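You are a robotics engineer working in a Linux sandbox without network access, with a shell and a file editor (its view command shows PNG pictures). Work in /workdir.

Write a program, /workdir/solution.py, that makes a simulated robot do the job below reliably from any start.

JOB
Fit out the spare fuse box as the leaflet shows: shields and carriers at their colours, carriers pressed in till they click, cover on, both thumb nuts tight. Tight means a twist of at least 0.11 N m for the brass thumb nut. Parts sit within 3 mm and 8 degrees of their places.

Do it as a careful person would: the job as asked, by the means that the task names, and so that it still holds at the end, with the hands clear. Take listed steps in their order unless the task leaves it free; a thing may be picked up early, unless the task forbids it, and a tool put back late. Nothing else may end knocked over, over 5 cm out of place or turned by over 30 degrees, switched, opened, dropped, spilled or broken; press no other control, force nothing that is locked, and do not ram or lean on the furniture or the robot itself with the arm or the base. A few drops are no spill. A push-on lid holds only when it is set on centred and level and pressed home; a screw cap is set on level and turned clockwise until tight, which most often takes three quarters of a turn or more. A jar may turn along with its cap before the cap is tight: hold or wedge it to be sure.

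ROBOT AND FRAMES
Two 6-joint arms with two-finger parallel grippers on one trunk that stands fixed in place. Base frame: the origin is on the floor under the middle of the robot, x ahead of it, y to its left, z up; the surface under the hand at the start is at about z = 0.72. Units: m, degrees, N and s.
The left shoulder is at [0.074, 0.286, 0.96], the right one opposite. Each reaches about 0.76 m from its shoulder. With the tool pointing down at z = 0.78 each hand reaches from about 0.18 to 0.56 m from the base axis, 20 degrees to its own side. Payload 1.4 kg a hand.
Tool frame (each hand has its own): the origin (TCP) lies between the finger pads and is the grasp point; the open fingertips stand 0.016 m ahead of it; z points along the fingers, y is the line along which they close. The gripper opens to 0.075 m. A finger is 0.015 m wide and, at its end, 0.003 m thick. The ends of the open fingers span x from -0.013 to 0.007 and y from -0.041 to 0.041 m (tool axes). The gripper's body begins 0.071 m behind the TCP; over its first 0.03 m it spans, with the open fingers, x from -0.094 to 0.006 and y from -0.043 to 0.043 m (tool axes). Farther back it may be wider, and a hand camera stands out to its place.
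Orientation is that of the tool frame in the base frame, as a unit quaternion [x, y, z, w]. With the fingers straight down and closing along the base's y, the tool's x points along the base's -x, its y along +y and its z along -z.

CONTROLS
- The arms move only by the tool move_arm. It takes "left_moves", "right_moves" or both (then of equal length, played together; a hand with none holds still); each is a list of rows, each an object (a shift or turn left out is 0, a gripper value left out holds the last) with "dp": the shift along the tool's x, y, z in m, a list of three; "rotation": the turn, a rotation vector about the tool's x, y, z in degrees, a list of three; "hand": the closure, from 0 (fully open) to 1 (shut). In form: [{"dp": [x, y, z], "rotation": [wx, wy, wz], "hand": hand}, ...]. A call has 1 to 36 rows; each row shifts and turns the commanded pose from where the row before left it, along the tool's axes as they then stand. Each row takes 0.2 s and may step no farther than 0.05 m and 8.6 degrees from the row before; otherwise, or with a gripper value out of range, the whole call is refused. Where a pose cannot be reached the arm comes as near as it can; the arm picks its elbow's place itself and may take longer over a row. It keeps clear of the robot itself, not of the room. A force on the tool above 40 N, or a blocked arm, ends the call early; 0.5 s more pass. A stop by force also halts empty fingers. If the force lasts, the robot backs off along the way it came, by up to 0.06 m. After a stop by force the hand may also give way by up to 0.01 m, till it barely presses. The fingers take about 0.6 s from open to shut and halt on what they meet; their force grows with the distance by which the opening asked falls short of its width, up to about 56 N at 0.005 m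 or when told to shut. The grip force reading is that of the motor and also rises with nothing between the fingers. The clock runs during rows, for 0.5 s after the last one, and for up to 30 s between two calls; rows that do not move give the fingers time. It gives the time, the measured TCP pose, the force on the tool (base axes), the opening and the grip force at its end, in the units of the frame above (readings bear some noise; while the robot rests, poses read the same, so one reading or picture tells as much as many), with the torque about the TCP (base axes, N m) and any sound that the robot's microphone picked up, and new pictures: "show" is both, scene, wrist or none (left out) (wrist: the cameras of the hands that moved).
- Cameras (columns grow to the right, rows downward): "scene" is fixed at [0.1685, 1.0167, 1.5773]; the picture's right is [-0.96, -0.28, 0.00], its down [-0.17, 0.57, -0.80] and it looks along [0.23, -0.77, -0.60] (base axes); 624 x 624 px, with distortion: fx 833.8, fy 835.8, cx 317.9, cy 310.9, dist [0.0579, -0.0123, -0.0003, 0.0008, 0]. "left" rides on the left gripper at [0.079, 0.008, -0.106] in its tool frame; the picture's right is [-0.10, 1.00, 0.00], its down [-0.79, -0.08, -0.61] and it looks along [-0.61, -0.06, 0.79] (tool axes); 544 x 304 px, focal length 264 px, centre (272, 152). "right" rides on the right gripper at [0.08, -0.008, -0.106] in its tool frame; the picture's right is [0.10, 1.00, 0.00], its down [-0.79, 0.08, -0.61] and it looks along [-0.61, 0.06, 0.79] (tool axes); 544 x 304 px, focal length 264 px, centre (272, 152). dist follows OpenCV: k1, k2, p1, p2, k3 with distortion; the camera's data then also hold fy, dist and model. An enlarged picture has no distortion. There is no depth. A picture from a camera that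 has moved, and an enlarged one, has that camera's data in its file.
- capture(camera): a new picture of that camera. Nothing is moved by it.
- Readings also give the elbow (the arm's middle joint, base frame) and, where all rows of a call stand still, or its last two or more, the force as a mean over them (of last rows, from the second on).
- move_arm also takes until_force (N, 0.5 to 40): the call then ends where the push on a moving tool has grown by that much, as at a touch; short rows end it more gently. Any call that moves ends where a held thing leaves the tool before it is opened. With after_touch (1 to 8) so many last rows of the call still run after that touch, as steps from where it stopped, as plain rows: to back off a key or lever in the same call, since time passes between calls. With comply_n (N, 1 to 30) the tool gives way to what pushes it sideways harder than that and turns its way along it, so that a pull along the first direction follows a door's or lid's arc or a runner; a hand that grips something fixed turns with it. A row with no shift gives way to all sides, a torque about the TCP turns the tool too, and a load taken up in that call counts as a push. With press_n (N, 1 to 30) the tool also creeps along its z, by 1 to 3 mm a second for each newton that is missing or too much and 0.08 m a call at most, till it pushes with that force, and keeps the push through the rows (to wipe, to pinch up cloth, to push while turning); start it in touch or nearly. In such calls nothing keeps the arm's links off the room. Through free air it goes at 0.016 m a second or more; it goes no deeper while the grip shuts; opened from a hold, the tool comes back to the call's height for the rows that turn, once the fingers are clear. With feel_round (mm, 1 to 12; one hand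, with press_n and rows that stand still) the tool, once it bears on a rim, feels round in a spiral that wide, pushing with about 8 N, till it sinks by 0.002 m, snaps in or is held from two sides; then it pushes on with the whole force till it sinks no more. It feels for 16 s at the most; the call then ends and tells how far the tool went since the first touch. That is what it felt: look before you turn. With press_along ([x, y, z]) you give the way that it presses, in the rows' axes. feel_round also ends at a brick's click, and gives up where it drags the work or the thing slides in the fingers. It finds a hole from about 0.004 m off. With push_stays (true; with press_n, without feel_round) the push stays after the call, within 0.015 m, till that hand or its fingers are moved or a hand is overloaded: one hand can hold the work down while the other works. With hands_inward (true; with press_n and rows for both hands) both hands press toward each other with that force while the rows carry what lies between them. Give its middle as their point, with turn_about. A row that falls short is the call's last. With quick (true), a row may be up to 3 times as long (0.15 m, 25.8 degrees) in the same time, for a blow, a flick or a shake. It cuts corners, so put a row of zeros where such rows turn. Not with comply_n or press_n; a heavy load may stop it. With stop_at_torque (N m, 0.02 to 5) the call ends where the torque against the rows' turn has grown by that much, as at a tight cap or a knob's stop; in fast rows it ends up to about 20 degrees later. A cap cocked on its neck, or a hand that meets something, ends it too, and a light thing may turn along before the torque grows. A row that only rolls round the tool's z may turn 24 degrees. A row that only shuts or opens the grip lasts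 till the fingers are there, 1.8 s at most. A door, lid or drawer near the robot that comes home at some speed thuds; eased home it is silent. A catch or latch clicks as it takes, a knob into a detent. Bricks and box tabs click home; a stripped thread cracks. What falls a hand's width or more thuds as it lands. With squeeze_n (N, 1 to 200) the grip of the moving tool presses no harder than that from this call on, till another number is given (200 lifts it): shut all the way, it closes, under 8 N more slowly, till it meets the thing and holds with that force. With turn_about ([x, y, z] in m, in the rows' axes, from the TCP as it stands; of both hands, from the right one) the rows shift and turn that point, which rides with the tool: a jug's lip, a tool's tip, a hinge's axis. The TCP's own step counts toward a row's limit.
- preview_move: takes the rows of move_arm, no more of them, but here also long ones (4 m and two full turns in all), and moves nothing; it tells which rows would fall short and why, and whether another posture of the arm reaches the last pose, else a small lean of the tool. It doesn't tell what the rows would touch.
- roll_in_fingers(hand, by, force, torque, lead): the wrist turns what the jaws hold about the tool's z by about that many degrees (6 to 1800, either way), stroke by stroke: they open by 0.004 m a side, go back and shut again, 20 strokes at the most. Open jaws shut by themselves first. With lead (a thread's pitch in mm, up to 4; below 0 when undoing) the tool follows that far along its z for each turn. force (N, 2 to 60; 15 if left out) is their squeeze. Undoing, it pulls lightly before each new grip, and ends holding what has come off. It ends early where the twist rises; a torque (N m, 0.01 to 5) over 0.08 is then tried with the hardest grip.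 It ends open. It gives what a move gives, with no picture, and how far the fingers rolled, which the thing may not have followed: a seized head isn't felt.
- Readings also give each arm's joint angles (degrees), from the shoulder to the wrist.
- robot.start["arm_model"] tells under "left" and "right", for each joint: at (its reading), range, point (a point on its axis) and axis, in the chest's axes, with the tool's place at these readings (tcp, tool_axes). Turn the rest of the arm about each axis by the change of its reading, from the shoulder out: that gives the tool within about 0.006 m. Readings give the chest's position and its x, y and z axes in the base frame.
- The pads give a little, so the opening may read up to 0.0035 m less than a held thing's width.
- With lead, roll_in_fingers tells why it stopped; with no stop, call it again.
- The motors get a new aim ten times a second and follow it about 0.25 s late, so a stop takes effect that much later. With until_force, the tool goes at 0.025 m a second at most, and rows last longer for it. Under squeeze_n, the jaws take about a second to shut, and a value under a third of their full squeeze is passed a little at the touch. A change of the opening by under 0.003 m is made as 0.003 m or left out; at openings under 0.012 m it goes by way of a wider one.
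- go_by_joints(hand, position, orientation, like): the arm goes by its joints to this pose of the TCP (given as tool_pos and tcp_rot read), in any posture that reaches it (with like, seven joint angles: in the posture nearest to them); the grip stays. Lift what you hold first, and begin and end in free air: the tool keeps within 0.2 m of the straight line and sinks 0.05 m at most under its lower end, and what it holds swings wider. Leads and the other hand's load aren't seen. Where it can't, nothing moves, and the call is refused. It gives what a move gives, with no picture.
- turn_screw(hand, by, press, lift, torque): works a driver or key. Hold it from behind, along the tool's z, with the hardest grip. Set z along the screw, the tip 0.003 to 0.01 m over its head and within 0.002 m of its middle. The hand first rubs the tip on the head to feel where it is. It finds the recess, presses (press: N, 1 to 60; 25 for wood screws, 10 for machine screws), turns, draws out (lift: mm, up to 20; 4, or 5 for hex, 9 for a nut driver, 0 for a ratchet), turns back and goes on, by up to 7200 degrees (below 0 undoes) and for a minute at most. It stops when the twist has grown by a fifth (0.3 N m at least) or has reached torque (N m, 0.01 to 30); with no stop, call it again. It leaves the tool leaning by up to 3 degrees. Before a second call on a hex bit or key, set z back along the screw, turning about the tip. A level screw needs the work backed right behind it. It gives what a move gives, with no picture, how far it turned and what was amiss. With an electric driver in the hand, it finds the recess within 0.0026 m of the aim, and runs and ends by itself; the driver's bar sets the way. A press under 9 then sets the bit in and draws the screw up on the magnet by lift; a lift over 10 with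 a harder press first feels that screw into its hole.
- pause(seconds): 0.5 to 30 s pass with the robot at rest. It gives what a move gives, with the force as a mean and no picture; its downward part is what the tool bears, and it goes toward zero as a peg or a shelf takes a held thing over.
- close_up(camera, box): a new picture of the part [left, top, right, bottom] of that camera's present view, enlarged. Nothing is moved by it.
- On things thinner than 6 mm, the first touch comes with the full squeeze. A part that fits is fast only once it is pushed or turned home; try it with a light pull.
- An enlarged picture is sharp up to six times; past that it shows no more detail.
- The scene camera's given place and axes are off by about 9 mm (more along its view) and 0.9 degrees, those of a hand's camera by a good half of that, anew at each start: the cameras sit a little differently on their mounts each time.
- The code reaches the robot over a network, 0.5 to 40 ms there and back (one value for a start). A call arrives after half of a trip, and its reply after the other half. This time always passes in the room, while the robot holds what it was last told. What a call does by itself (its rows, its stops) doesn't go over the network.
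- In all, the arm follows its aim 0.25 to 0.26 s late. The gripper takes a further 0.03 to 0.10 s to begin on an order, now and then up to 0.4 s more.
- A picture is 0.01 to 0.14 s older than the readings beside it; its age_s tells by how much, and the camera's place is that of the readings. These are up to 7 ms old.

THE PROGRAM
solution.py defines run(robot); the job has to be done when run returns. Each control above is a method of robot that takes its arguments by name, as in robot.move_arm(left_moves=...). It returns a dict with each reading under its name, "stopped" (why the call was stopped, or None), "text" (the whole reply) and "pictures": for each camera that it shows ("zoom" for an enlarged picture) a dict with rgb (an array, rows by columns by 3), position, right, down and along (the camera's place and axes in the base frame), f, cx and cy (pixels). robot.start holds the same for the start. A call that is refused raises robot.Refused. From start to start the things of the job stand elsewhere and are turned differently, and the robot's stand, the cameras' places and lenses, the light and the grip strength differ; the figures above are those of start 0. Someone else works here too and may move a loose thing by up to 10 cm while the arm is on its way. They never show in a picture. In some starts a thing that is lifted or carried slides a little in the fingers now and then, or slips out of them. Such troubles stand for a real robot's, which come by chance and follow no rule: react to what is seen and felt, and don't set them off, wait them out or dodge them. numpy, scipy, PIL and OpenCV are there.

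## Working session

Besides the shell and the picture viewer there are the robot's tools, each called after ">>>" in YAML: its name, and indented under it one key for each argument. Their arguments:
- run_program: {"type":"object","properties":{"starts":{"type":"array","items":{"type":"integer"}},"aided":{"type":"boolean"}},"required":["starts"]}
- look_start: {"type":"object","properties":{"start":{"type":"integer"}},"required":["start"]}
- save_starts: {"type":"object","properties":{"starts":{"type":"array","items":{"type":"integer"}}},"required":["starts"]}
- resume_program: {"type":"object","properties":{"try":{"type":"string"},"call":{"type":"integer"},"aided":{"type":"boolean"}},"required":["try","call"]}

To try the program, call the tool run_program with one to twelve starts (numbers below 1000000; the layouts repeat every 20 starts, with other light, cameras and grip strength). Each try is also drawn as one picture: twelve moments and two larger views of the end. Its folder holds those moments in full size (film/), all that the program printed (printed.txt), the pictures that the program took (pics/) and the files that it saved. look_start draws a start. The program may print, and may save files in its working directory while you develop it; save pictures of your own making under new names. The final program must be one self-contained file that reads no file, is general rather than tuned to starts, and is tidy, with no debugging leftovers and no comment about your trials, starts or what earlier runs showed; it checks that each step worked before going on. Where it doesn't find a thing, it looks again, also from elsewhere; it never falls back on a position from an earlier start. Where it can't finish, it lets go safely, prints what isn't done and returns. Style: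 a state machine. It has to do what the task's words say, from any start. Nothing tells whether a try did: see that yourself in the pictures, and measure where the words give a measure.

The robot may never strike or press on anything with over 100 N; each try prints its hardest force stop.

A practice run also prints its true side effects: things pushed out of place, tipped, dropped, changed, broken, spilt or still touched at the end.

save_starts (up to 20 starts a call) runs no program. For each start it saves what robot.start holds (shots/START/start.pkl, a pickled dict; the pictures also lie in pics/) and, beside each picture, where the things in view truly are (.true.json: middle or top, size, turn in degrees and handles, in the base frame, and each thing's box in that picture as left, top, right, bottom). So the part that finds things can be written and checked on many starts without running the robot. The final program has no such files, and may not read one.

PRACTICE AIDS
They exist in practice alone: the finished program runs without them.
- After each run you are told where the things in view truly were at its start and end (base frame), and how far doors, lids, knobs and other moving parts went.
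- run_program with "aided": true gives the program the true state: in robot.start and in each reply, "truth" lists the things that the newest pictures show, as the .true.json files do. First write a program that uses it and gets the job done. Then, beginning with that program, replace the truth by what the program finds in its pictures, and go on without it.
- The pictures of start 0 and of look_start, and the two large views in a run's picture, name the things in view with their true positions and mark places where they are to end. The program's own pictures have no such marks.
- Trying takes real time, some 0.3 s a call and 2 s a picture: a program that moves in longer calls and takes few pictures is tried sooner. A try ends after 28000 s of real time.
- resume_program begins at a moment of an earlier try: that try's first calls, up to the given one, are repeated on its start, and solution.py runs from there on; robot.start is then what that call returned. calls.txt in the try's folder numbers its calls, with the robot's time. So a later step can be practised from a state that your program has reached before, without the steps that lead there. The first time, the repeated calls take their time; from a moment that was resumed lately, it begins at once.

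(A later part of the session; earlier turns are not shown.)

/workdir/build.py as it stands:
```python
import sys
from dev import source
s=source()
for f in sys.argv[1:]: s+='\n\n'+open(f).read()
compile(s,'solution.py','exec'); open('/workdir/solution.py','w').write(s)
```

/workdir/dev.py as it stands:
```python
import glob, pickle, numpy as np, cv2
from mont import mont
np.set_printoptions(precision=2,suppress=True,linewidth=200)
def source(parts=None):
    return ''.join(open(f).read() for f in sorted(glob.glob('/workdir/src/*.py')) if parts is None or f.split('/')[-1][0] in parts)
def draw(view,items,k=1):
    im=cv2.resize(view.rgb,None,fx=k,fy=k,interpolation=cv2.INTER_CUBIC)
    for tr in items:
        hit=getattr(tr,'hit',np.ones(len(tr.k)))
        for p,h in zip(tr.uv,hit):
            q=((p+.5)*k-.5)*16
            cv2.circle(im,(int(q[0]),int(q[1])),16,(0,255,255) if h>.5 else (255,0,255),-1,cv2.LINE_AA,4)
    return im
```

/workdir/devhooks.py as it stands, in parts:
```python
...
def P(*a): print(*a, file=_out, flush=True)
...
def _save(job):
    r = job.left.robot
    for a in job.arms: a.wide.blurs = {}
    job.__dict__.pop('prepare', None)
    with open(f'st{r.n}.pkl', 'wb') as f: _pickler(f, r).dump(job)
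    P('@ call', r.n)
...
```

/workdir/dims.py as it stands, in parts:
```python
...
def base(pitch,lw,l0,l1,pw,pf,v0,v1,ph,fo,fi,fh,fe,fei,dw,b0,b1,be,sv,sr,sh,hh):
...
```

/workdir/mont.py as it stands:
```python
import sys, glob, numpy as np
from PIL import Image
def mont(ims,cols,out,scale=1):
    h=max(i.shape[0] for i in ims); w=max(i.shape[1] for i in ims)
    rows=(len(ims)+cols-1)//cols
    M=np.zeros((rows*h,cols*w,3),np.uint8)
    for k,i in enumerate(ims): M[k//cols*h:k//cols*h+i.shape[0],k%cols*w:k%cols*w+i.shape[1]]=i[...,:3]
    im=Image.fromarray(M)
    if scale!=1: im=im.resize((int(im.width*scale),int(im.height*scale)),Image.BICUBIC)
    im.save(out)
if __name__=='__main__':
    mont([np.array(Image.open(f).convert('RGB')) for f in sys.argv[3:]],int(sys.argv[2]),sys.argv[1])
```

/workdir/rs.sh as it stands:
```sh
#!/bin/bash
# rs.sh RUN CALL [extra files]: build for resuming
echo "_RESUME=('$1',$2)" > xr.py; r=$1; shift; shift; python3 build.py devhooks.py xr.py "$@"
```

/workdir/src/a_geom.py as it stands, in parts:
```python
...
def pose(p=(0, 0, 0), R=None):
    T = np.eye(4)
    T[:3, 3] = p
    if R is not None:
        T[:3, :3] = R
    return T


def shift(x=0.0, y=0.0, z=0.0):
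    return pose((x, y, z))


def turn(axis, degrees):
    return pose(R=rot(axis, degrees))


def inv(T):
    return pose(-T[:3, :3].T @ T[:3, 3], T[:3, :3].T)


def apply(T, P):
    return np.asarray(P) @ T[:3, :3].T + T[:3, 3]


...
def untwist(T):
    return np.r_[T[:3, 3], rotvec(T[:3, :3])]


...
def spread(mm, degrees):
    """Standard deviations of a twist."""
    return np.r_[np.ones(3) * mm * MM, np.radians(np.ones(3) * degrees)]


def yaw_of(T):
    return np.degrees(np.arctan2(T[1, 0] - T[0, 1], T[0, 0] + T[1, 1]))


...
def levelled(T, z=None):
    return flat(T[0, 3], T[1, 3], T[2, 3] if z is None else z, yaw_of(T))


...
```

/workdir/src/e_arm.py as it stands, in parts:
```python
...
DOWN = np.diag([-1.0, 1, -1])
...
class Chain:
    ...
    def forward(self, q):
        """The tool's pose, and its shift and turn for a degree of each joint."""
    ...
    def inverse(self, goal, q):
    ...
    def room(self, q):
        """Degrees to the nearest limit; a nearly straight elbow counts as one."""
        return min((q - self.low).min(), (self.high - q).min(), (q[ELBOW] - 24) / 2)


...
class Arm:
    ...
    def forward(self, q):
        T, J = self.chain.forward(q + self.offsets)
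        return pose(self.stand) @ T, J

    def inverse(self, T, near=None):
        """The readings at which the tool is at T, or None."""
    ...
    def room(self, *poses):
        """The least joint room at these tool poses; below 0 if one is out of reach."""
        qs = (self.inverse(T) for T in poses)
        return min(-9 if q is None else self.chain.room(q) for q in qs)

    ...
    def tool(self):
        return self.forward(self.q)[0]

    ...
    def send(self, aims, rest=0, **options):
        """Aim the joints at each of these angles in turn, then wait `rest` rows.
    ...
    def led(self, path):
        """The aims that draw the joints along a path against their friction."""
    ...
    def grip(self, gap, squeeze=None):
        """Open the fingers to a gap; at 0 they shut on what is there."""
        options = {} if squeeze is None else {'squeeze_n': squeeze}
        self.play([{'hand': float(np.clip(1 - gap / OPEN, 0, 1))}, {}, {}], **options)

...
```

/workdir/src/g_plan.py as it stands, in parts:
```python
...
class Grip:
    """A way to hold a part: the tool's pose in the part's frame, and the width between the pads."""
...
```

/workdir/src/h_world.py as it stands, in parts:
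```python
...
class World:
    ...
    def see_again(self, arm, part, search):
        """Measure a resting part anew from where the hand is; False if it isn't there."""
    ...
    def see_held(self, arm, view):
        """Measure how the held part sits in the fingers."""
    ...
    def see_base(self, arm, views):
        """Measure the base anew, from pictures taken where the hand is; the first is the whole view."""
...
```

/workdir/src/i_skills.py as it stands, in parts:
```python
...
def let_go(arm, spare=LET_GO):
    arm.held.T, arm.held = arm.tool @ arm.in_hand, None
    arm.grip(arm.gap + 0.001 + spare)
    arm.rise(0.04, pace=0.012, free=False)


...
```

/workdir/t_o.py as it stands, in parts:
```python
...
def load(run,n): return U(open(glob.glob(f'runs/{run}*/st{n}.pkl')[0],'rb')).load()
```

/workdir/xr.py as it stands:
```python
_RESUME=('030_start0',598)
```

```bash
cd /workdir && cat src/d_shapes.py src/g_plan.py
```

```text
# ---------------------------------------------------------------- the kit

TABLE = 0.720           # heights in m
TRAY = TABLE + 0.004
PLATE = TABLE + 0.020
PITCH = 32.0            # between the base's ways, mm
STUD = 106.0            # from the middle of the ways to each stud, mm
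WAYS = ('white', 'white', 'blue', 'yellow', 'red', 'green')     # counted from the main switch


def way_y(way):
    return (way - 2.5) * PITCH


def block(lo, hi):
    return Solid.box(np.array(lo) * MM, np.array(hi) * MM)


def base_shape(covered):
    """Origin on the plate amid the ways; x away from the labels, y away from the switch."""
    s = Shape(3.5)
    if covered:
        s.box((-32, -117, 0), (32, 117, 41), outline=False, tag='plate')
        s.box((-7, -24, 41), (7, 24, 53), outline=False, margin=2, tag='handle')
    for way in range(6):
        y = way_y(way)
        s.patch(-51.95, -39.75, y - 11.1, y + 11.1, 0.2, sign=-1, step=2, tag='label')
    s.box((-54.8, -173.3, -6), (54.8, 124.5, 0.2), outline=False, without=((2, -1),), solid=False,
          tag='plate')
    s.patch(-27.45, 27.45, -95.45, 95.45, 4, tag='frame', step=5)
    s.patch(-24.6, 24.6, -92.55, 92.55, 4, tag='frame', step=5)
    for k in range(5):
        y = (k - 2) * PITCH
        for side in (-1, 1):
            s.line((-24.6, y + side * 3.5, 4), (24.6, y + side * 3.5, 4), side * Y, Z, tag='frame')
        s.solids.append(block((-24.5, y - 3.3, 0), (24.5, y + 3.3, 3.7)))
    for side in (-1, 1):
        s.patch(side * 14.05 - 2.1, side * 14.05 + 2.1, -85.8, 85.8, 0.2, tag='bus')
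        s.rod(0, side * STUD, 1, 41, 2.85, step=2, tag='stud')
        s.rod(0, side * STUD, 42, 48, 2.85, step=1, tag='stud')
        s.ring(0, side * STUD, 50, 2, 10, tag='tip', margin=0)
        s.solids.append(block((-1.9, side * STUD - 1.9, 0), (1.9, side * STUD + 1.9, 49)))
    s.solids.append(block((-41, -168, 0), (41, -124, 26)))
    return s.done()


def shield_shape():
    s = Shape(2)
    s.box((-24, -12, 0), (24, 12, 12), outline=False, tag='body')
    for x in (-14, 14):
        s.patch(x - 2, x + 2, -4.75, 4.75, 12, step=1.2, margin=0.4, sign=1, tag='mark')
    s.paint('own', Z, (-20.5, -8, -3, 3, 8, 20.5), (-8.5, 0, 8.5), [12])
    for side in (-1, 1):
        s.paint('hole', Z, [side * 14], (-2.5, 0, 2.5), [12])
        s.paint('own', side * Y, (-20, -10, 0, 10, 20), [side * 12], (4, 8))
        s.paint('own', side * X, [side * 24], (-8, 0, 8), (4, 8))
    return s.done()


def carrier_shape():
    s = Shape(2)
    s.box((-22, -10, 0), (22, 10, 14), 1.5, tag='body', without=((2, 1),))
    s.box((-22, -10, 14), (22, 10, 22), 1.5, tag='body', without=((2, -1),))
    s.patch(-12, 12, -2, 2, 22, step=1.5, margin=0.4, tag='mark')
    for side in (-1, 1):
        s.line((-20, side * 9.8, 14), (20, side * 9.8, 14), Z, side * Y, tag='seam')
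        s.line((side * 21.8, -8, 14), (side * 21.8, 8, 14), Z, side * X, tag='seam')
        s.box((side * 14 - 1, -3.75, -18), (side * 14 + 1, 3.75, 0), without=((2, 1),), step=1.5,
              tag='blade')
        s.paint('own', side * Y, (-18, -12, -6, 0, 6, 12, 18), [side * 10], [17.6])
        s.paint('own', side * X, [side * 22], (-6, 0, 6), [17.6])
        s.paint('pale', side * Y, (-18, -9, 0, 9, 18), [side * 10], (5, 10.5))
        s.paint('pale', side * X, [side * 22], (-6, 0, 6), (5, 10.5))
    s.paint('own', Z, (-18, -12, -6, 0, 6, 12, 18), (-5.7, 5.7), [22])
    s.paint('window', Z, (-9, -4.5, 0, 4.5, 9), [0], [22])
    return s.done()


def cover_shape():
    s = Shape(4)
    s.box((-32, -117, 0), (32, 117, 41), outline=False, tag='body')
    for side in (-1, 1):
        s.ring(0, side * STUD, 41, 3.65, 16, sign=1, tag='mark')
        s.paint('hole', Z, (-1, 0, 1), [side * STUD], [41])
        s.paint('own', Z, (-25, -12, 12, 25), side * np.array([45, 65, 85, 110]), [41])
    s.box((-7, -24, 41), (7, 24, 53), outline=False, margin=2, tag='handle')
    return s.done()


def nut_shape():
    s = Shape(1.5)
    s.ring(0, 0, 12, 9.45, 32, tag='body')
    s.ring(0, 0, 12, 3.4, 16, tag='mark')
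    s.ring(0, 0, 1, 10, 32, face=-Z, wall=True, outline=True, tag='body')
    s.rod(0, 0, 1, 11, 10, step=0.9, tag='body')
    s.solids.append(block((-6.5, -6.5, 1.5), (6.5, 6.5, 11.5)))
    s.paint('own', Z, (-5.6, 5.6), (-3.6, 0, 3.6), [12])
    s.paint('own', Z, (-3.6, 0, 3.6), (-5.6, 5.6), [12])
    s.paint('hole', Z, (-0.8, 0.8), (-0.8, 0.8), [12])
    return s.done()


def rack_shape():
    s = Shape(3)
    s.box((-21.5, -92, -19), (21.5, 92, 0), outline=False, without=((2, -1),), tag='body')
    for x, out in ((-16, X), (-12, -X), (12, X), (16, -X)):
        s.line((x, -90, 0), (x, 90, 0), out, Z, sign=-1, tag='mark')
    return s.done()


class Kind:
    """A sort of part: its edges, the box that its body fills and the one that is gripped, in mm."""

    def __init__(self, name, shape, body, handle):
        self.name, self.shape = name, shape
        self.lo, self.hi = np.array(body) * MM
        self.solid, self.handle = Solid.box(self.lo, self.hi), corners(*handle) * MM


BASE, COVERED, RACK = base_shape(False), base_shape(True), rack_shape()
SHIELD = Kind('shield', shield_shape(), ((-24, -12, 0), (24, 12, 12)), ((-24, -12, 5.8), (24, 12, 12)))
CARRIER = Kind('carrier', carrier_shape(), ((-22, -10, 0), (22, 10, 22)), ((-22, -10, 8), (22, 10, 22)))
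COVER = Kind('cover', cover_shape(), ((-32, -117, 0), (32, 117, 41)), ((-7, -24, 43), (7, 24, 53)))
NUT = Kind('nut', nut_shape(), ((-10, -10, 0), (10, 10, 12)), ((-10, -10, 3.5), (10, 10, 12)))
BASE_SOLIDS = (block((-55, -174, -20), (55, 125, 0)), block((-28, -96, 0), (28, 96, 4)),
               block((-42, -170, 0), (42, -122, 34)), block((-3, STUD - 3, 0), (3, STUD + 3, 50)),
               block((-3, -STUD - 3, 0), (3, -STUD + 3, 50)))
RACK_SOLID = block((-22, -93, -20), (22, 93, 0))
LEAFLET = block((175, -190, -20), (400, 150, 300))      # room kept free behind the base


# ---------------------------------------------------------------- the hand

OPEN = 0.075
FINGERTIP = np.array([6, 0, 15.5]) * MM     # the pads' corner on the camera's side
HEEL = np.array([-7.8, 0, 14]) * MM         # and on the other
FINGER = ((15.5, -7.8, 2.6), (-11.6, -29.5, 7.6), (-45, -57, 21.5), (-70, -70, 25))  # z, far x, thickness


def fingers_shape(gap):
    s = Shape(1.5)
    for side in (-1, 1):
        tip, end, near, kink, root, corner, heel, far = (
            (x, side * (y + gap / MM / 2), z) for x, y, z in (
                (6, 0.8, 15.5), (6, 2.3, 15.5), (6.15, 3.3, 12.3), (6.25, 7.6, -12.3),
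                (6.35, 21.5, -45.7), (6, 0, 15.3), (-7.8, 0, 14), (-48.5, 1.6, -35.7)))
        s.line(tip, end, Z, X, sign=1, step=0.3, margin=0.2)
        s.line(near, kink, side * Y, X, sign=1)
        s.line(kink, root, side * Y, X, sign=1, step=2)
        s.line(corner, heel, Z, -side * Y, sign=1, step=1)
        s.line(heel, far, Z - X, -side * Y, sign=1, step=2.5)
    return s.done()


def finger_sections(gap):
    """The corners of each convex piece of the two fingers."""
    for side in (-1, 1):
        for pair in zip(FINGER, FINGER[1:]):
            yield np.array([(x * MM, side * (gap / 2 + y * MM), z * MM)
                            for z, far, thick in pair for x in (far, 6.5) for y in (0, thick)])


def hand_solids(gap):
    return [*map(Solid.around, finger_sections(gap)), block((-94, -65, -101), (8, 65, -62))]


@functools.cache
def hand_points(gap_mm):
    """Points all over the fingers, the gripper's body and the camera."""
    z, far, thick = np.array(FINGER[::-1]).T
    points = [(x, side * (gap_mm / 2 + y), h)
              for h in 15.5 - np.arange(22) ** 1.46
              for x in np.linspace(np.interp(h, z, far), 6.5, int((25 - h) / 5) + 2)
              for y in (0, np.interp(h, z, thick)) for side in (-1, 1)]
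    points += itertools.product(np.linspace(-94, 8, 9), np.linspace(-50, 50, 9), (-68, -105, -150))
    points += itertools.product((54, 79, 104), (-32, -16, 0, 16, 32), (-81, -106, -131))
    return np.array(points) * MM




# ---------------------------------------------------------------- choosing a grip

SPARE = 0.012           # the fingers come down this much wider than a part
LET_GO = 0.005          # and open by this much to leave it


def clearance(T, gap, solids):
    """The least distance from the hand at T to these bodies and to the trays' floor."""
    P = apply(T, hand_points(round(gap / MM)))
    near = (solid for solid in solids if solid.depth(T[:3, 3]) > -0.2)
    return min([P[:, 2].min() - TRAY + 0.002] + [-solid.depth(P).max() for solid in near])


class Grip:
    """A way to hold a part: the tool's pose in the part's frame, and the width between the pads."""

    def __init__(self, part, yaw, lean):
        self.yaw, self.lean = yaw, lean
        level = flat(0, 0, 0, np.degrees(np.arctan2(part.T[1, 0], part.T[0, 0])) + yaw)
        stance = np.eye(4) if part.kind is NUT else pose(R=(inv(level) @ part.T)[:3, :3].round())
        box = apply(stance, part.kind.handle)
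        if part.lying:
            box = apply(stance, corners(part.kind.lo, part.kind.hi))
        lo, hi = box.min(0), box.max(0)
        hand = hand_pose((0, 0, 0), 0, lean)
        tips = apply(hand, (FINGERTIP, HEEL))
        bottom = lo[2] + 0.004 * part.lying
        middle = (lo + hi) / 2 - 0.6 * tips[0] - 0.4 * tips[1]
        hand[:3, 3] = middle[0], middle[1], bottom - tips[:, 2].min()
        self.T = inv(stance) @ hand
        if part.kind is NUT:
            self.T = turn(Z, yaw) @ self.T
        self.width, self.depth = hi[1] - lo[1], hi[2] - bottom

    @property
    def cost(self):
        """Grips across the short way of a part, with a little lean, hold best."""
        return abs(self.lean - 10) / 25 + abs(self.width - 0.02) * 30


def grips_for(part):
    if part.lying:
        yaws = (90, 270)
    elif part.kind is COVER:
        yaws = (0, 180)
    else:
        yaws = range(0, 360, 30 if part.kind is NUT else 90)
    grips = [Grip(part, yaw, lean) for yaw in yaws for lean in (-30, -20, -10, 0, 10, 20, 28, 35)]
    return [grip for grip in grips if grip.width + SPARE < OPEN]


def strain(arm, T, gap, solids):
    """How hard it is to work at a tool pose and above it; infinite where it can't be done."""
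    room = arm.room(T, shift(z=0.06) @ T)
    if room < 3.5:
        return np.inf
    free = clearance(T, gap, solids) / MM
    if free < 0.8:
        return np.inf
    return max(0, 14 - room) / 5 + max(0, 4 - free) / 2 + abs(yaw_of(T @ pose(R=DOWN))) / 200


class Plan:
    """The best way for an arm to take a part to a place, with its cost."""

    def __init__(self, arm, part, entries, solids, upright=False):
        self.arm, self.part, self.cost = arm, part, np.inf
        for grip in sorted((g for g in grips_for(part) if not (upright and g.lean)), key=lambda g: g.cost):
            cost = grip.cost + 3 * part.misses.count((arm.side, grip.yaw))
            if cost < self.cost:
                cost += strain(arm, part.T @ grip.T, grip.width + SPARE, solids)
            for side, angle in itertools.product(entries, range(0, 360, 30 if part.kind is NUT else 180)):
                if cost < self.cost:
                    total = cost + max(strain(arm, T @ turn(Z, angle) @ grip.T, grip.width + LET_GO, solids)
                                       for T in entries[side])
                    if total < self.cost:
                        self.cost, self.grip, self.spin, self.side = total, grip, turn(Z, angle), side
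```

```bash
cd /workdir && cat src/f_find.py && cat t_o.py && cat runs/031_start0/calls.txt | tail -15 && cat runs/031_start0/log.txt
```

```text
# ---------------------------------------------------------------- finding things

def tints(rgb):
    """How strongly colours are blue, yellow, red and green."""
    r, g, b = np.moveaxis(rgb, -1, 0)
    top = rgb.max(-1) + 15
    return {'blue': (b - r) / top - 0.5 * np.maximum(g - b, 0) / top,
            'yellow': (np.minimum(r, g) - b - np.abs(r - g)) / top,
            'red': (r - np.maximum(g, b) - 2 * np.maximum(g - b, 0)) / top,
            'green': (g - np.maximum(r, b)) / top * 1.5}


def blobs(field, levels, smallest=12):
    """Outlines of the patches in which a field passes each of the levels."""
    for level in levels:
        mask = cv2.morphologyEx((field > level).astype(np.uint8), cv2.MORPH_OPEN, np.ones((3, 3)))
        for outline in cv2.findContours(mask, cv2.RETR_EXTERNAL, cv2.CHAIN_APPROX_SIMPLE)[0]:
            if cv2.contourArea(outline) >= smallest:
                yield cv2.convexHull(outline)[:, 0].astype(np.float32)


def centroid(outline):
    m = cv2.moments(outline)
    return np.array([m['m10'], m['m01']]) / m['m00']


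def on_level(view, camera, uv, z):
    """Where the rays through pixels meet the level z."""
    rays = view.rays(uv) @ camera[:3, :3].T
    return camera[:3, 3] + rays * (z - camera[2, 3]) / np.minimum(rays[..., 2:], -0.02)


def label_places():
    return np.array([(-45.85, way_y(way), 0) for way in range(6)]) * MM


def labels_agree(view, T, hiders):
    """Whether the coloured labels that show have their ways' colours, with the base at T."""
    votes = []
    for place, colour in zip(label_places(), WAYS):
        C = apply(T, place + np.array([(x, y, 0) for x in (-4.6, 4.6) for y in (-8, 0, 8)]) * MM)
        uv = view.project(C)
        free = view.inside(uv) & (C[:, 2] > 0.02)
        for solid in hiders:
            free &= ~solid.hides(np.zeros(3), C)
        if free.sum() >= 3 and colour != 'white':
            tint = tints(np.median(view.colours(uv[free]), axis=0))
            votes.append(max(tint, key=tint.get) == colour and tint[colour] > 0.06)
    return sum(votes) >= 2 and sum(votes) > 0.6 * len(votes)


def find_base(view, camera, hiders, doubt):
    """The base's fit, from its row of coloured labels; `doubt` is that of the camera's pose."""
    spots = []
    for colour, field in tints(view.blurred(0.8)).items():
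        for outline in blobs(field, (0.15, 0.3)):
            area = cv2.contourArea(on_level(view, camera, outline, PLATE)[:, :2].astype(np.float32))
            if 90 < area / MM ** 2 < 450:
                spots.append((WAYS.index(colour), on_level(view, camera, centroid(outline), PLATE)))
    places, guesses = label_places(), []
    for (i, a), (j, b) in itertools.combinations(sorted(spots, key=lambda s: s[0]), 2):
        if i < j and 0.8 < norm(b - a) / norm(places[j] - places[i]) < 1.25:
            R = rot(Z, np.degrees(np.arctan2(a[0] - b[0], b[1] - a[1])))
            T = pose((a + b) / 2 - R @ (places[i] + places[j]) / 2, R)
            backing = {k for k, p in spots if norm(apply(T, places[k]) - p) < 0.007}
            guesses.append((len(backing) + (j - i) / 10, T))
    fits = []
    for _, T in sorted(guesses, key=lambda g: -g[0])[:6]:
        guess = inv(camera) @ T
        rough = Fit([view], BASE, guess, doubt, hiders, reach=5, tags=('label',))
        fit = Fit([view], BASE, guess, doubt, hiders, reach=5, start=rough.T)
        if fit.share('label')[0] > 0.5 and fit.score > 0.3 and labels_agree(view, fit.T, hiders):
            fits.append(fit)
    return max(fits, key=lambda fit: fit.score, default=None)


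class Part:
    """A loose part: its sort, colour and pose, and how well it was seen."""

    def __init__(self, kind, colour, T, score=0.0):
        self.kind, self.colour, self.T, self.score = kind, colour, T, score
        self.misses, self.place = [], None

    def __str__(self):
        return f'{self.colour} {self.kind.name}'

    @property
    def middle(self):
        return apply(self.T, (self.kind.lo + self.kind.hi) / 2)

    @property
    def lying(self):
        return tilt_of(self.T) > 45

    def solid(self, grow=0.0):
        return self.kind.solid.moved(self.T, grow)


ON_SIDE = turn(X, 90)
RESTS = (   # a sort, its pose on a floor at z = 0, and the box in mm that shows as one patch
    (SHIELD, np.eye(4), (-24, -12, 0), (24, 12, 12)),
    (SHIELD, shift(z=0.012) @ ON_SIDE, (-24, -12, 0), (24, 12, 12)),
    (CARRIER, shift(z=0.019), (-22, -10, 14), (22, 10, 22)),
    (CARRIER, shift(z=0.019), (-22, -10, 0), (22, 10, 22)),
    (CARRIER, shift(z=0.010) @ ON_SIDE, (-22, -10, 14), (22, 10, 22)),
    (CARRIER, shift(z=0.010) @ ON_SIDE, (-22, -10, 0), (22, 10, 22)),
    (COVER, np.eye(4), (-32, -117, 40), (32, 117, 41)),
    (NUT, np.eye(4), (-8.5, -8.5, 0), (8.5, 8.5, 12)))


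def paleness(rgb):
    return rgb.min(-1) / (rgb.max(-1) + 1)


def colour_name(kind, rgb):
    """The name of a colour that this sort of part may have, or None."""
    r, g, b = rgb
    if kind is NUT:
        return 'brass' if paleness(rgb) < 0.65 and 0.66 * r < g < 0.98 * r and b < g and r > 50 else None
    tint = tints(rgb)
    best = max(tint, key=tint.get)
    if kind is not COVER and tint[best] > 0.2:
        return best
    if paleness(rgb) > 0.72 and rgb.max() > 140:
        return 'cream' if kind is COVER else 'white'
    return None


def colour_of(view, kind, T, hiders=()):
    """The colour of a part at T in the camera's frame; None unless its faces and marks look right."""
    faces = []
    for paint, normal, spots in kind.shape.faces:
        C = apply(T, spots)
        uv, facing = view.project(C), -unit(C.mean(0)) @ T[:3, :3] @ normal
        free = view.inside(uv)
        for solid in hiders:
            free &= ~solid.hides(np.zeros(3), C)
        if facing > 0.4 and free.mean() > 0.6:
            faces.append((facing * free.sum(), paint, view.colours(uv[free])))
    painted = lambda name: [rgb for _, paint, rgb in sorted(faces, key=lambda f: -f[0]) if paint == name]
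    if not painted('own'):
        return None
    own = np.median(painted('own')[0], axis=0)
    even = lambda rgb: np.mean(norm(rgb - np.median(rgb, axis=0)) < 0.3 * rgb.max() + 10) > 0.75
    marks = [np.sort(rgb.max(1))[:2].mean() < 0.75 * own.max() for rgb in painted('hole')]
    marks += [paleness(grey) > 0.6 and norm(grey - own) > 0.25 * own.max() and even(rgb)
              for rgb in painted('window') for grey in [np.median(rgb, axis=0)]]
    marks = marks or [np.median(paleness(rgb)) > 0.65 and np.median(rgb) > 130 and even(rgb)
                      for rgb in painted('pale')[:1]]
    if not (marks and all(marks) and even(painted('own')[0])):
        return None
    name = colour_name(kind, own)
    shaded = [colour_name(kind, np.median(rgb, axis=0)) for rgb in painted('own')[1:] + painted('hole')]
    return 'yellow' if name == 'white' and shaded.count('yellow') > len(shaded) / 2 else name


def convincing(fit):
    """Whether both a part's outline and its smaller marks were found."""
    body, count = fit.share('body')
    return count >= 25 and body > 0.55 and fit.score > 0.64 and fit.share('mark', 'blade')[0] > 0.45


def outline_of(view, kind, T):
    return cv2.convexHull(view.project(apply(T, corners(kind.lo, kind.hi))).astype(np.float32))


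def stands_out(view, kind, T):
    """Whether a pale part at T is paler than what lies around it."""
    outline = outline_of(view, kind, T).round().astype(np.int32)
    masks = [cv2.fillConvexPoly(np.zeros((view.height, view.width), np.uint8), outline, 1)]
    masks += [cv2.dilate(masks[0], np.ones((size, size))) for size in (7, 11)]
    light = view.blurred(0.7).min(-1)
    return np.percentile(light[masks[2] > masks[1]], 75) < 0.78 * np.percentile(light[masks[0] > 0], 80)


def patch_guesses(view, camera, outline, rest, floor):
    """Poses in which a resting part would show as this patch, each with its overlap."""
    kind, stance, lo, hi = rest
    box = apply(stance, corners(lo, hi) * MM)
    middle, area, back = box.mean(0), cv2.contourArea(outline), inv(camera)
    spot = on_level(view, camera, centroid(outline), floor + middle[2])
    if not (0.2 < spot[0] < 0.73 and abs(spot[1]) < 0.72):
        return []
    guesses = []
    for yaw in [0] if kind is NUT else range(0, 180, 3 if kind is COVER else 9):
        T = pose(spot, rot(Z, yaw)) @ pose(-middle)
        shown = cv2.convexHull(view.project(apply(back @ T, box)).astype(np.float32))[:, 0]
        size = cv2.contourArea(shown)
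        if not 0.3 < area / size < 2.2:
            return []
        common = cv2.intersectConvexConvex(shown, outline)[0]
        guesses.append((common / (size + area - common), yaw))
    overlap, yaw = max(guesses)
    ways = (0, 180) if kind is CARRIER and tilt_of(stance) > 45 else (0,)
    slides = (0, -0.02, 0.02, -0.04, 0.04) if kind is COVER else (0,)
    return [(overlap, pose(spot, rot(Z, yaw + way)) @ shift(y=slide) @ pose(-middle) @ stance)
            for way in ways for slide in slides]


def find_parts(view, camera, hiders, floor=TRAY - 0.001):
    """All loose parts that a picture shows resting on about that level."""
    rgb = view.blurred(0.7)
    fields = [(field, (0.2, 0.35), (SHIELD, CARRIER)) for field in tints(rgb).values()]
    fields.append((rgb.min(-1), range(120, 245, 20), (SHIELD, CARRIER, COVER, NUT)))
    fields.append(((rgb[..., 1] - rgb[..., 2]) / (rgb.max(-1) + 15), (0.15, 0.3, 0.42), (NUT,)))
    guesses = []
    for field, levels, kinds in fields:
        for outline in blobs(field, levels, 60):
            for rest in RESTS:
                if rest[0] in kinds:
                    guesses += [(overlap, rest[0], T) for overlap, T in
                                patch_guesses(view, camera, outline, rest, floor) if overlap > 0.5]
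    tried, found = [], []
    for _, kind, T in sorted(guesses, key=lambda g: -g[0]):
        if any(k is kind and norm((T - U)[:3, 3]) < 0.004 and abs(T[:3, 0] @ U[:3, 0]) > 0.97
               and T[:3, 2] @ U[:3, 2] > 0.9 for k, U in tried):
            continue
        tried.append((kind, T))
        fit = Fit([view], kind.shape, inv(camera) @ T, resting_doubt(kind, T), hiders, reach=3.5,
                  search=10 if kind is COVER else 5)
        if convincing(fit):
            colour = colour_of(view, kind, fit.T, hiders)
            if colour in ('white', 'cream') and not stands_out(view, kind, fit.T):
                colour = None
            if colour or kind is CARRIER:
                found.append((Part(kind, colour, camera @ fit.T, fit.score), outline_of(view, kind, fit.T)))
    kept = []
    for part, outline in sorted(found, key=lambda f: -f[0].score - 0.05 * bool(f[0].colour)):
        if all(cv2.intersectConvexConvex(outline, other)[0] < 0.5 * min(map(cv2.contourArea, (outline, other)))
               for _, other in kept):
            kept.append((part, outline))
    return [part for part, _ in kept if part.colour]


def resting_doubt(kind, T):
    """How a resting part may differ from a guess: along the floor much, off it little."""
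    up = np.abs(T[2, :3]) > 0.7
    return np.r_[np.where(up, 3 * MM, 10 * MM), np.radians(np.where(up & (kind is not NUT), 10, 1))]
from dev import *
def P(*a): print(*a)
exec(source())
class U(pickle.Unpickler):
    def persistent_load(self, k): return None if k == 'robot' else globals()[k]
def load(run,n): return U(open(glob.glob(f'runs/{run}*/st{n}.pkl')[0],'rb')).load()
587 863.2 s move_arm
588 863.2 s close_up
589 863.2 s capture
590 867.6 s move_arm
591 867.6 s close_up
592 867.7 s capture
593 870.9 s move_arm
594 870.9 s close_up
595 870.9 s capture
596 875.5 s move_arm
597 875.5 s close_up
598 875.6 s capture
599 880.9 s move_arm
600 880.9 s close_up
601 880.9 s capture
-1.0 [24.24 56.84 60.39 62.87 90.39 49.31]
0 twist 0.349 [0.07, -0.47, 0.05] 0.0184 44.7 [481.16 118.36 801.95]
   base 0.40 2 267 [-6.22 -1.84 -2.35  1.29 -1.33 -3.99]
```

```bash
cd /workdir && cat x1.py | head -40; cat x3.py | head -40; cat dev.py; cat show.py
```

```text
def run(robot):
    job=Job(robot)
    try:
        for arm in job.arms: arm.get_in_step(); job.park(arm)
        for arm in job.arms:
            m0=arm.mount; job.learn_hand(arm); P('mount',untwist(arm.mount@inv(m0))/spread(1,1)); job.learn_arm(arm); P('base',job.base[:3,3],yaw_of(job.base),arm.lag)
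            for dx,dy in((-.04,.31),(.08,.31),(.02,.22),(.02,.4)):
                T=viewing_pose(arm,np.array([job.base[0,3]+dx,job.base[1,3]-.025+arm.sign*dy,TRAY]),.27)
                arm.move(T,pace=.035,rest=5); P('err',untwist(inv(T)@arm.tool)/spread(1,1)); arm.look(); _LOG[-1]['tag']='survey'; _LOG[-1]['base']=job.base
            job.park(arm)
    finally: _dump()
def run(robot):
    a=Arm(robot,'right'); a.get_in_step()
    A=a.inverse(hand_pose((0.36,-0.1,0.86),0,10)); B=A+np.array([-4,-4,4,4,4,-4.])
    def probe(t):
        a.send([B],2); a.send([A],5); P(t,'lag',A-a.q, [l for l in a.reply['text'].splitlines() if not l.startswith(('left','right','chest','time'))])
    probe('0'); probe('0')
    rng=np.random.default_rng(0)
    for k in range(2):
        path=A+np.cumsum(rng.normal(0,.15,(144,6)),0); a.send(path,2); probe('small rows')
    for k in range(2):
        path=A+np.cumsum(rng.normal(0,.02,(144,6)),0); a.send(path,2); probe('tiny rows')
    for k in range(2):
        path=A+np.outer(np.arange(144)/144,[3,4,-8,8,5,3]); a.send(path,2); probe('slow line')
    path=A+rng.normal(0,2,(40,6)); a.send(path,2); probe('big rows')
    for k in range(20): a.send([A+rng.normal(0,1,6)],1)
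    probe('calls')
    for k in range(6): a.grip(0.03+0.02*(k%2))
    probe('grips')
    a.grip(0,25); probe('shut')
    a.get_in_step(); probe('resync')
    a.get_in_step(); probe('resync')
    a.move(hand_pose((0.33,-0.15,0.745),0,10)); a.move(hand_pose((0.33,-0.15,0.728),0,10),free=False,pace=.004); P(a.force)
    probe('touch')
    a.move(hand_pose((0.33,-0.15,0.745),0,10)); a.move(hand_pose((0.33,-0.15,0.728),0,10),free=False,pace=.004); q=a.q
    for F in (5,12,20,10,0): a.push(F,np.zeros(3),q); P(a.force)
    a.rise(0.05,free=False); probe('push')
    a.get_in_step(); probe('resync')
import glob, pickle, numpy as np, cv2
from mont import mont
np.set_printoptions(precision=2,suppress=True,linewidth=200)
def source(parts=None):
    return ''.join(open(f).read() for f in sorted(glob.glob('/workdir/src/*.py')) if parts is None or f.split('/')[-1][0] in parts)
def draw(view,items,k=1):
    im=cv2.resize(view.rgb,None,fx=k,fy=k,interpolation=cv2.INTER_CUBIC)
    for tr in items:
        hit=getattr(tr,'hit',np.ones(len(tr.k)))
        for p,h in zip(tr.uv,hit):
            q=((p+.5)*k-.5)*16
            cv2.circle(im,(int(q[0]),int(q[1])),16,(0,255,255) if h>.5 else (255,0,255),-1,cv2.LINE_AA,4)
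    return im
from dev import *
import sys
L=pickle.load(open(glob.glob(f'runs/{sys.argv[1]}*/log.pkl')[0],'rb')); idx=[int(a) for a in sys.argv[3:]]
print(len(L))
ims=[cv2.resize(L[i]['pic']['rgb'],(544,304),interpolation=cv2.INTER_AREA) for i in idx]
mont(ims,int(sys.argv[2]),'v/a.png')
```

```bash
cd /workdir && cat > t.py <<'E'
from t_o import *
job=load('030',598); arm=job.arm
print(arm.q, arm.aim, arm.chain.low, arm.chain.high, arm.chain.zero)
T,J=arm.chain.forward(arm.q); print(T,J*1000)
print(untwist(inv(arm.aimed)@arm.chain.forward(arm.aim)[0])/spread(1,1))
print(arm.chain.points, arm.chain.axes, arm.chain.tool)
print(arm.in_hand, arm.offsets, arm.tool[:3,3])
print(arm.reply['text'])
E
python3 t.py; ls runs/031_start0 runs/031_start0/film
```

```text
[24.24 56.84 60.39 62.87 90.39 49.31] [24.2  58.39 58.81 63.48 89.72 49.06] [-148.  -88.    2.  -88.    2. -118.] [173. 118. 175.  88. 178. 118.] [43.51 15.51 82.38 81.73 89.31 42.82]
[[-0.91 -0.42  0.    0.46]
 [-0.42  0.91  0.01  0.08]
 [-0.    0.01 -1.    0.81]
 [ 0.    0.    0.    1.  ]] [[ -3.79  -2.46  -4.76  -3.83   1.19   0.33]
 [ -7.05   1.11   2.14   1.72   2.65  -0.69]
 [ -0.    -7.63  -3.77   0.51  -0.56  -0.  ]
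 [  0.     7.16   7.16   7.16  15.92  -0.02]
 [  0.    15.92  15.92  15.92  -7.16  -0.12]
 [-17.45   0.     0.     0.    -0.03  17.45]]
[-0.    0.01 -0.02 -0.    0.    0.  ]
[[0.06 0.3  0.92]
 [0.07 0.29 0.96]
 [0.13 0.24 1.21]
 [0.31 0.07 1.24]
 [0.34 0.04 1.17]
 [0.31 0.06 1.13]] [[ 0.    0.   -1.  ]
 [ 0.69  0.73  0.  ]
 [ 0.69  0.73  0.  ]
 [ 0.69  0.73  0.  ]
 [ 0.73 -0.69  0.01]
 [ 0.    0.01  1.  ]] [[-1.    0.01 -0.    0.26]
 [ 0.01  1.   -0.01  0.06]
 [ 0.   -0.01 -1.    1.  ]
 [ 0.    0.    0.    1.  ]]
[[-0.86 -0.5   0.02 -0.  ]
 [-0.5   0.86  0.03 -0.  ]
 [-0.04  0.01 -1.    0.02]
 [ 0.    0.    0.    1.  ]] [ 0.97 -0.16  1.56  1.87 -1.06  1.11] [0.46 0.09 0.8 ]
time: 875.5
left_tool_pos: [0.4638, 0.0831, 0.805]
left_tcp_rot: [-0.217, 0.976, 0.004, 0.001]
left_wrist_force: [-4.6, 2.9, -0.3]
left_mean force: [-5.79, 3.53, -0.05]
left_moment: [-0.26, -0.14, 0.04]
left_finger_gap: 0.0178
left_grasp_force: 42.6
left_joint angles: [24.2, 56.8, 0.0, 60.4, 62.9, 90.4, 49.3]
left_elbow: [0.28, 0.2009, 1.1041]
right_tool_pos: [0.3238, -0.4388, 0.9544]
right_tcp_rot: [0.004, 1.0, 0.025, -0.003]
right_wrist_force: [-2.8, 1.3, -1.5]
right_mean force: [-2.84, 1.04, -1.08]
right_moment: [0.0, 0.01, -0.01]
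right_finger_gap: 0.0248
right_grasp_force: 0.1
right_joint angles: [-25.6, 16.1, 0.0, 92.1, 73.5, 87.5, -25.1]
right_elbow: [0.144, -0.3401, 1.2141]
left joints allow a turn about the tool's z of: [170.0, -60.0]
chest position: [0.0001, 0.0001, 0.9598]
chest axes: [[1.0, 0.0, 0.0], [0.0, 1.0, 0.0], [0.0, 0.0, 1.0]]
runs/031_start0:
calls.txt
film
film.png
log.pkl
log.txt
mov.pkl
pics
printed.txt
solution.py

runs/031_start0/film:
00_827s.png
01_827s.png
02_827s.png
03_871s.png
04_871s.png
05_871s.png
06_871s.png
07_871s.png
08_871s.png
09_881s.png
10_881s.png
11_881s.png
```

```bash
cd /workdir && cat > x2.py <<'E'
def _prep(job):
    arm,world,place=job.arm,job.world,job.goal; part=arm.held
    axis=levelled(arm.tool@arm.in_hand); G=inv(axis)@arm.tool
    y0=yaw_of(arm.tool@pose(R=DOWN))
    ok=[(a,round(arm.room(axis@turn(Z,a-y0)@G))) for a in range(-180,180,10)]; P(y0,ok)
    good=[a for a,r in ok if r>8]; lo,hi=min(good),max(good); P(lo,hi)
    def stroke(axis,G,to,dz=0,**opt):
        y=yaw_of(axis@G@pose(R=DOWN)); now=yaw_of(arm.tool@pose(R=DOWN))
        path=[arm.q]
        for a in np.linspace(now,to,int(abs(to-now)/6)+2)[1:]:
            path.append(arm.inverse(shift(z=dz)@axis@turn(Z,a-y)@G,path[-1]))
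        try: arm.send(arm.led(np.array(path)),3,**opt)
        except Setback as e: P('stop',e); return True
        finally: P('   end',to,yaw_of(arm.tool@pose(R=DOWN)),(arm.tool@inv(G))[:3,3]*1000-axis[:3,3]*1000,arm.reply['left_moment'],arm.force,arm.gap)
    def look():
        near=arm.look(apply(inv(arm.mount), (0, 0, 0.022))); world.see_base(arm,[arm.look(),near])
        if arm.held: world.see_held(arm,near); part.T=arm.tool@arm.in_hand
        else: world.see_again(arm,part,4)
        P('  at',untwist(inv(world.base@place.seat)@part.T)/spread(1,1), 'in hand',(inv(arm.tool)@part.T)[:3,3]*1000,'base',world.base[:3,3]*1000,yaw_of(world.base))
    stroke(axis,G,hi,-.002); look()
    for k in range(20):
        axis=pose((arm.tool@arm.in_hand)[:3,3],world.base[:3,:3]); G=inv(axis)@arm.tool
        stop=stroke(axis,G,lo,-.003,stop_at_torque=.15)
        if k<2 or stop: look()
        if stop: break
        part.T=arm.tool@arm.in_hand; arm.held=None
        arm.grip(0.03)
        axis=pose(part.T[:3,3],world.base[:3,:3]); G=Grip(part,0,0).T
        stroke(axis,G,hi); look()
        arm.grip(0,20); arm.held=part; arm.in_hand=inv(arm.tool)@part.T; arm.in_hand[1,3]=0
    let_go(arm,0.01)
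    job.prepare=lambda:None
E
./rs.sh 030_start0 598 x2.py
```

```text
(no output)
```

>>> resume_program:
  try: "030_start0"
  call: 598
  aided: true

```text
start 0: the program ran to its end; ended at 886 s after 8 calls; force stops 0; side effects: none; picture: runs/032_start0/film.png
truly, at the start (base frame, m): six-way fuse base middle [0.458, -0.039, 0.755], turned -93.0 degrees; green fuse shield middle [0.462, 0.261, 0.73], turned -15.0 degrees; red fuse shield middle [0.384, 0.347, 0.73], turned -89.0 degrees; yellow fuse shield middle [0.473, 0.208, 0.73], turned -89.0 degrees; blue fuse shield middle [0.387, 0.207, 0.73], turned -89.0 degrees; white fuse shield middle [0.47, 0.348, 0.73], turned -89.0 degrees; white fuse shield middle [0.385, 0.277, 0.73], turned -89.0 degrees; fuse cover middle [0.565, 0.28, 0.75], turned -89.0 degrees; green fuse carrier middle [0.396, -0.405, 0.745], turned -90.0 degrees; red fuse carrier middle [0.482, -0.265, 0.745], turned -90.0 degrees; yellow fuse carrier middle [0.396, -0.265, 0.745], turned -90.0 degrees; blue fuse carrier middle [0.482, -0.335, 0.745], turned -90.0 degrees; white fuse carrier middle [0.396, -0.335, 0.745], turned -90.0 degrees; white fuse carrier middle [0.482, -0.405, 0.745], turned -90.0 degrees; brass thumb nut middle [0.539, -0.269, 0.73], turned -51.0 degrees; brass thumb nut middle [0.568, -0.375, 0.73], turned -90.0 degrees
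truly, at the end (base frame, m): six-way fuse base middle [0.459, -0.039, 0.755], turned -93.0 degrees; fuse cover middle [0.46, -0.015, 0.766], turned -93.0 degrees; brass thumb nut middle [0.539, -0.269, 0.73], turned -51.0 degrees; brass thumb nut middle [0.465, 0.092, 0.793], turned -125.0 degrees; fuse shield tray middle [0.477, 0.279, 0.728], turned -89.0 degrees; fuse carrier tray middle [0.488, -0.335, 0.731], turned -90.0 degrees; fuse box leaflet middle [0.783, -0.07, 0.853], turned -93.0 degrees
```

```bash
cd /workdir && cat runs/032_start0/log.txt; cat runs/032_start0/printed.txt; tail -8 runs/032_start0/calls.txt
```

```text
25.24124953125215 [(-180, -30), (-170, -19), (-160, -8), (-150, 2), (-140, 13), (-130, 23), (-120, 29), (-110, 27), (-100, 25), (-90, 23), (-80, 21), (-70, 19), (-60, 17), (-50, 16), (-40, 15), (-30, 14), (-20, 14), (-10, 14), (0, 15), (10, 16), (20, 17), (30, 19), (40, 21), (50, 23), (60, 25), (70, 26), (80, 16), (90, 6), (100, -5), (110, -15), (120, -26), (130, -37), (140, -48), (150, -60), (160, -53), (170, -42)]
-140 80
   end 80 77.34696766905243 [0.93 0.39 0.88] [-0.09, -0.27, -0.41] [ 3.04 -0.12 -0.57] 0.0178
   base 0.84 1 215 [ 0.47 -1.11  1.05  0.08 -0.49 -0.05]
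   held 0.72 [-1.05 -0.72 -1.57 -0.1   0.47  0.  ]
  at [ 0.41  0.82  4.73 -1.52  1.26 51.78] in hand [ 0.89 -0.37 18.65] base [448.48 -18.89 738.01] -4.668843163898141
stop stopped in row 11 (left hand): the torque grew by the amount asked; the commanded pose is now the measured one
   end -140 30.675851878721332 [ 0.91  0.47 -0.68] [-0.17, 0.01, -0.03] [ 4.  -0.1  2.9] 0.0178
   base 0.80 1 230 [ 0.7   0.48 -0.49 -0.15  0.27  0.11]
   held 0.74 [-0.73 -0.37  1.45 -0.08 -0.32  0.  ]
  at [-0.08  0.36  6.29 -1.06  1.44  5.  ] in hand [ 1.72 -0.29 17.22] base [449.22 -18.46 737.53] -4.560136247622884
# <lambda> 886.4
599 879.0 s move_arm
600 879.0 s close_up
601 879.0 s capture
602 882.9 s move_arm
603 882.9 s close_up
604 882.9 s capture
605 884.3 s move_arm
606 886.4 s move_arm
```

```bash
cd /workdir && cat > x2.py <<'E'
def _prep(job):
    arm,world,place=job.arm,job.world,job.goal; part=arm.held
    axis=levelled(arm.tool@arm.in_hand); G=inv(axis)@arm.tool
    lo,hi=-130,70
    def stroke(axis,G,to,dz=0,**opt):
        y=yaw_of(axis@G@pose(R=DOWN)); now=yaw_of(arm.tool@pose(R=DOWN))
        path=[arm.q]
        for a in np.linspace(now,to,int(abs(to-now)/6)+2)[1:]:
            path.append(arm.inverse(shift(z=dz)@axis@turn(Z,a-y)@G,path[-1]))
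        try: arm.send(arm.led(np.array(path)),3,**opt)
        except Setback as e: P('stop',e); return True
        finally: P('   end',to,'%.1f'%yaw_of(arm.tool@pose(R=DOWN)),(arm.tool@inv(G))[:3,3]*1000-axis[:3,3]*1000,'M',arm.reply['left_moment'][2],'lag',(arm.aim-arm.q),arm.gap)
    def look():
        near=arm.look(apply(inv(arm.mount), (0, 0, 0.022))); world.see_base(arm,[arm.look(),near])
        if arm.held: world.see_held(arm,near); part.T=arm.tool@arm.in_hand
        else: world.see_again(arm,part,4)
        P('  at',(inv(world.base@place.seat)@part.T)[:3,3]*1000, 'in hand',(inv(arm.tool)@part.T)[:3,3]*1000,'base',world.base[:3,3]*1000,'%.1f'%yaw_of(world.base))
    stroke(axis,G,hi,-.002); look()
    for k in range(16):
        P('== stroke',k); job.k=k; _save(job)
        axis=pose((arm.tool@arm.in_hand)[:3,3],world.base[:3,:3]); G=inv(axis)@arm.tool
        for to in (20,-30,-80,-130):
            stroke(axis,G,to,-.003)
            if abs((arm.aim-arm.q)[5])>1.3: break
        else: to=None
        if to is not None: look(); break
        part.T=arm.tool@arm.in_hand; arm.held=None
        arm.grip(0.03)
        axis=pose(part.T[:3,3],world.base[:3,:3]); G=Grip(part,0,0).T
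        stroke(axis,G,hi); look()
        arm.grip(0,15); arm.held=part; arm.in_hand=inv(arm.tool)@part.T; arm.in_hand[1,3]=0
    _save(job)
    let_go(arm,0.01)
    job.prepare=lambda:None
E
./rs.sh 030_start0 598 x2.py
```

```text
(no output)
```

>>> resume_program:
  try: "030_start0"
  call: 598
  aided: true

```text
start 0: the program crashed; ended at 1154 s after 127 calls; force stops 0; side effects: fb nut1 is still touched; picture: runs/033_start0/film.png
truly, at the start (base frame, m): six-way fuse base middle [0.458, -0.039, 0.755], turned -93.0 degrees; green fuse shield middle [0.462, 0.261, 0.73], turned -15.0 degrees; red fuse shield middle [0.384, 0.347, 0.73], turned -89.0 degrees; yellow fuse shield middle [0.473, 0.208, 0.73], turned -89.0 degrees; blue fuse shield middle [0.387, 0.207, 0.73], turned -89.0 degrees; white fuse shield middle [0.47, 0.348, 0.73], turned -89.0 degrees; white fuse shield middle [0.385, 0.277, 0.73], turned -89.0 degrees; fuse cover middle [0.565, 0.28, 0.75], turned -89.0 degrees; green fuse carrier middle [0.396, -0.405, 0.745], turned -90.0 degrees; red fuse carrier middle [0.482, -0.265, 0.745], turned -90.0 degrees; yellow fuse carrier middle [0.396, -0.265, 0.745], turned -90.0 degrees; blue fuse carrier middle [0.482, -0.335, 0.745], turned -90.0 degrees; white fuse carrier middle [0.396, -0.335, 0.745], turned -90.0 degrees; white fuse carrier middle [0.482, -0.405, 0.745], turned -90.0 degrees; brass thumb nut middle [0.539, -0.269, 0.73], turned -51.0 degrees; brass thumb nut middle [0.568, -0.375, 0.73], turned -90.0 degrees
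truly, at the end (base frame, m): six-way fuse base middle [0.46, -0.039, 0.755], turned -94.0 degrees; fuse cover middle [0.461, -0.015, 0.766], turned -93.0 degrees; brass thumb nut middle [0.539, -0.269, 0.73], turned -51.0 degrees; brass thumb nut middle [0.468, 0.092, 0.787], turned -84.0 degrees; fuse shield tray middle [0.477, 0.279, 0.728], turned -89.0 degrees; fuse carrier tray middle [0.488, -0.335, 0.731], turned -90.0 degrees; fuse box leaflet middle [0.783, -0.07, 0.853], turned -93.0 degrees
Traceback (most recent call last):
  File "solution.py", line 1799, in run
    try: _prep(job); job.run()
         ~~~~~^^^^^
  File "solution.py", line 1832, in _prep
    if to is not None: look(); break
                       ~~~~^^
  File "solution.py", line 1821, in look
    if arm.held: world.see_held(arm,near); part.T=arm.tool@arm.in_hand
                 ~~~~~~~~~~~~~~^^^^^^^^^^
  File "solution.py", line 1286, in see_held
    raise Setback(f'the {part} is not seen in the fingers')
<run_path>.Setback: the brass nut is not seen in the fingers
```

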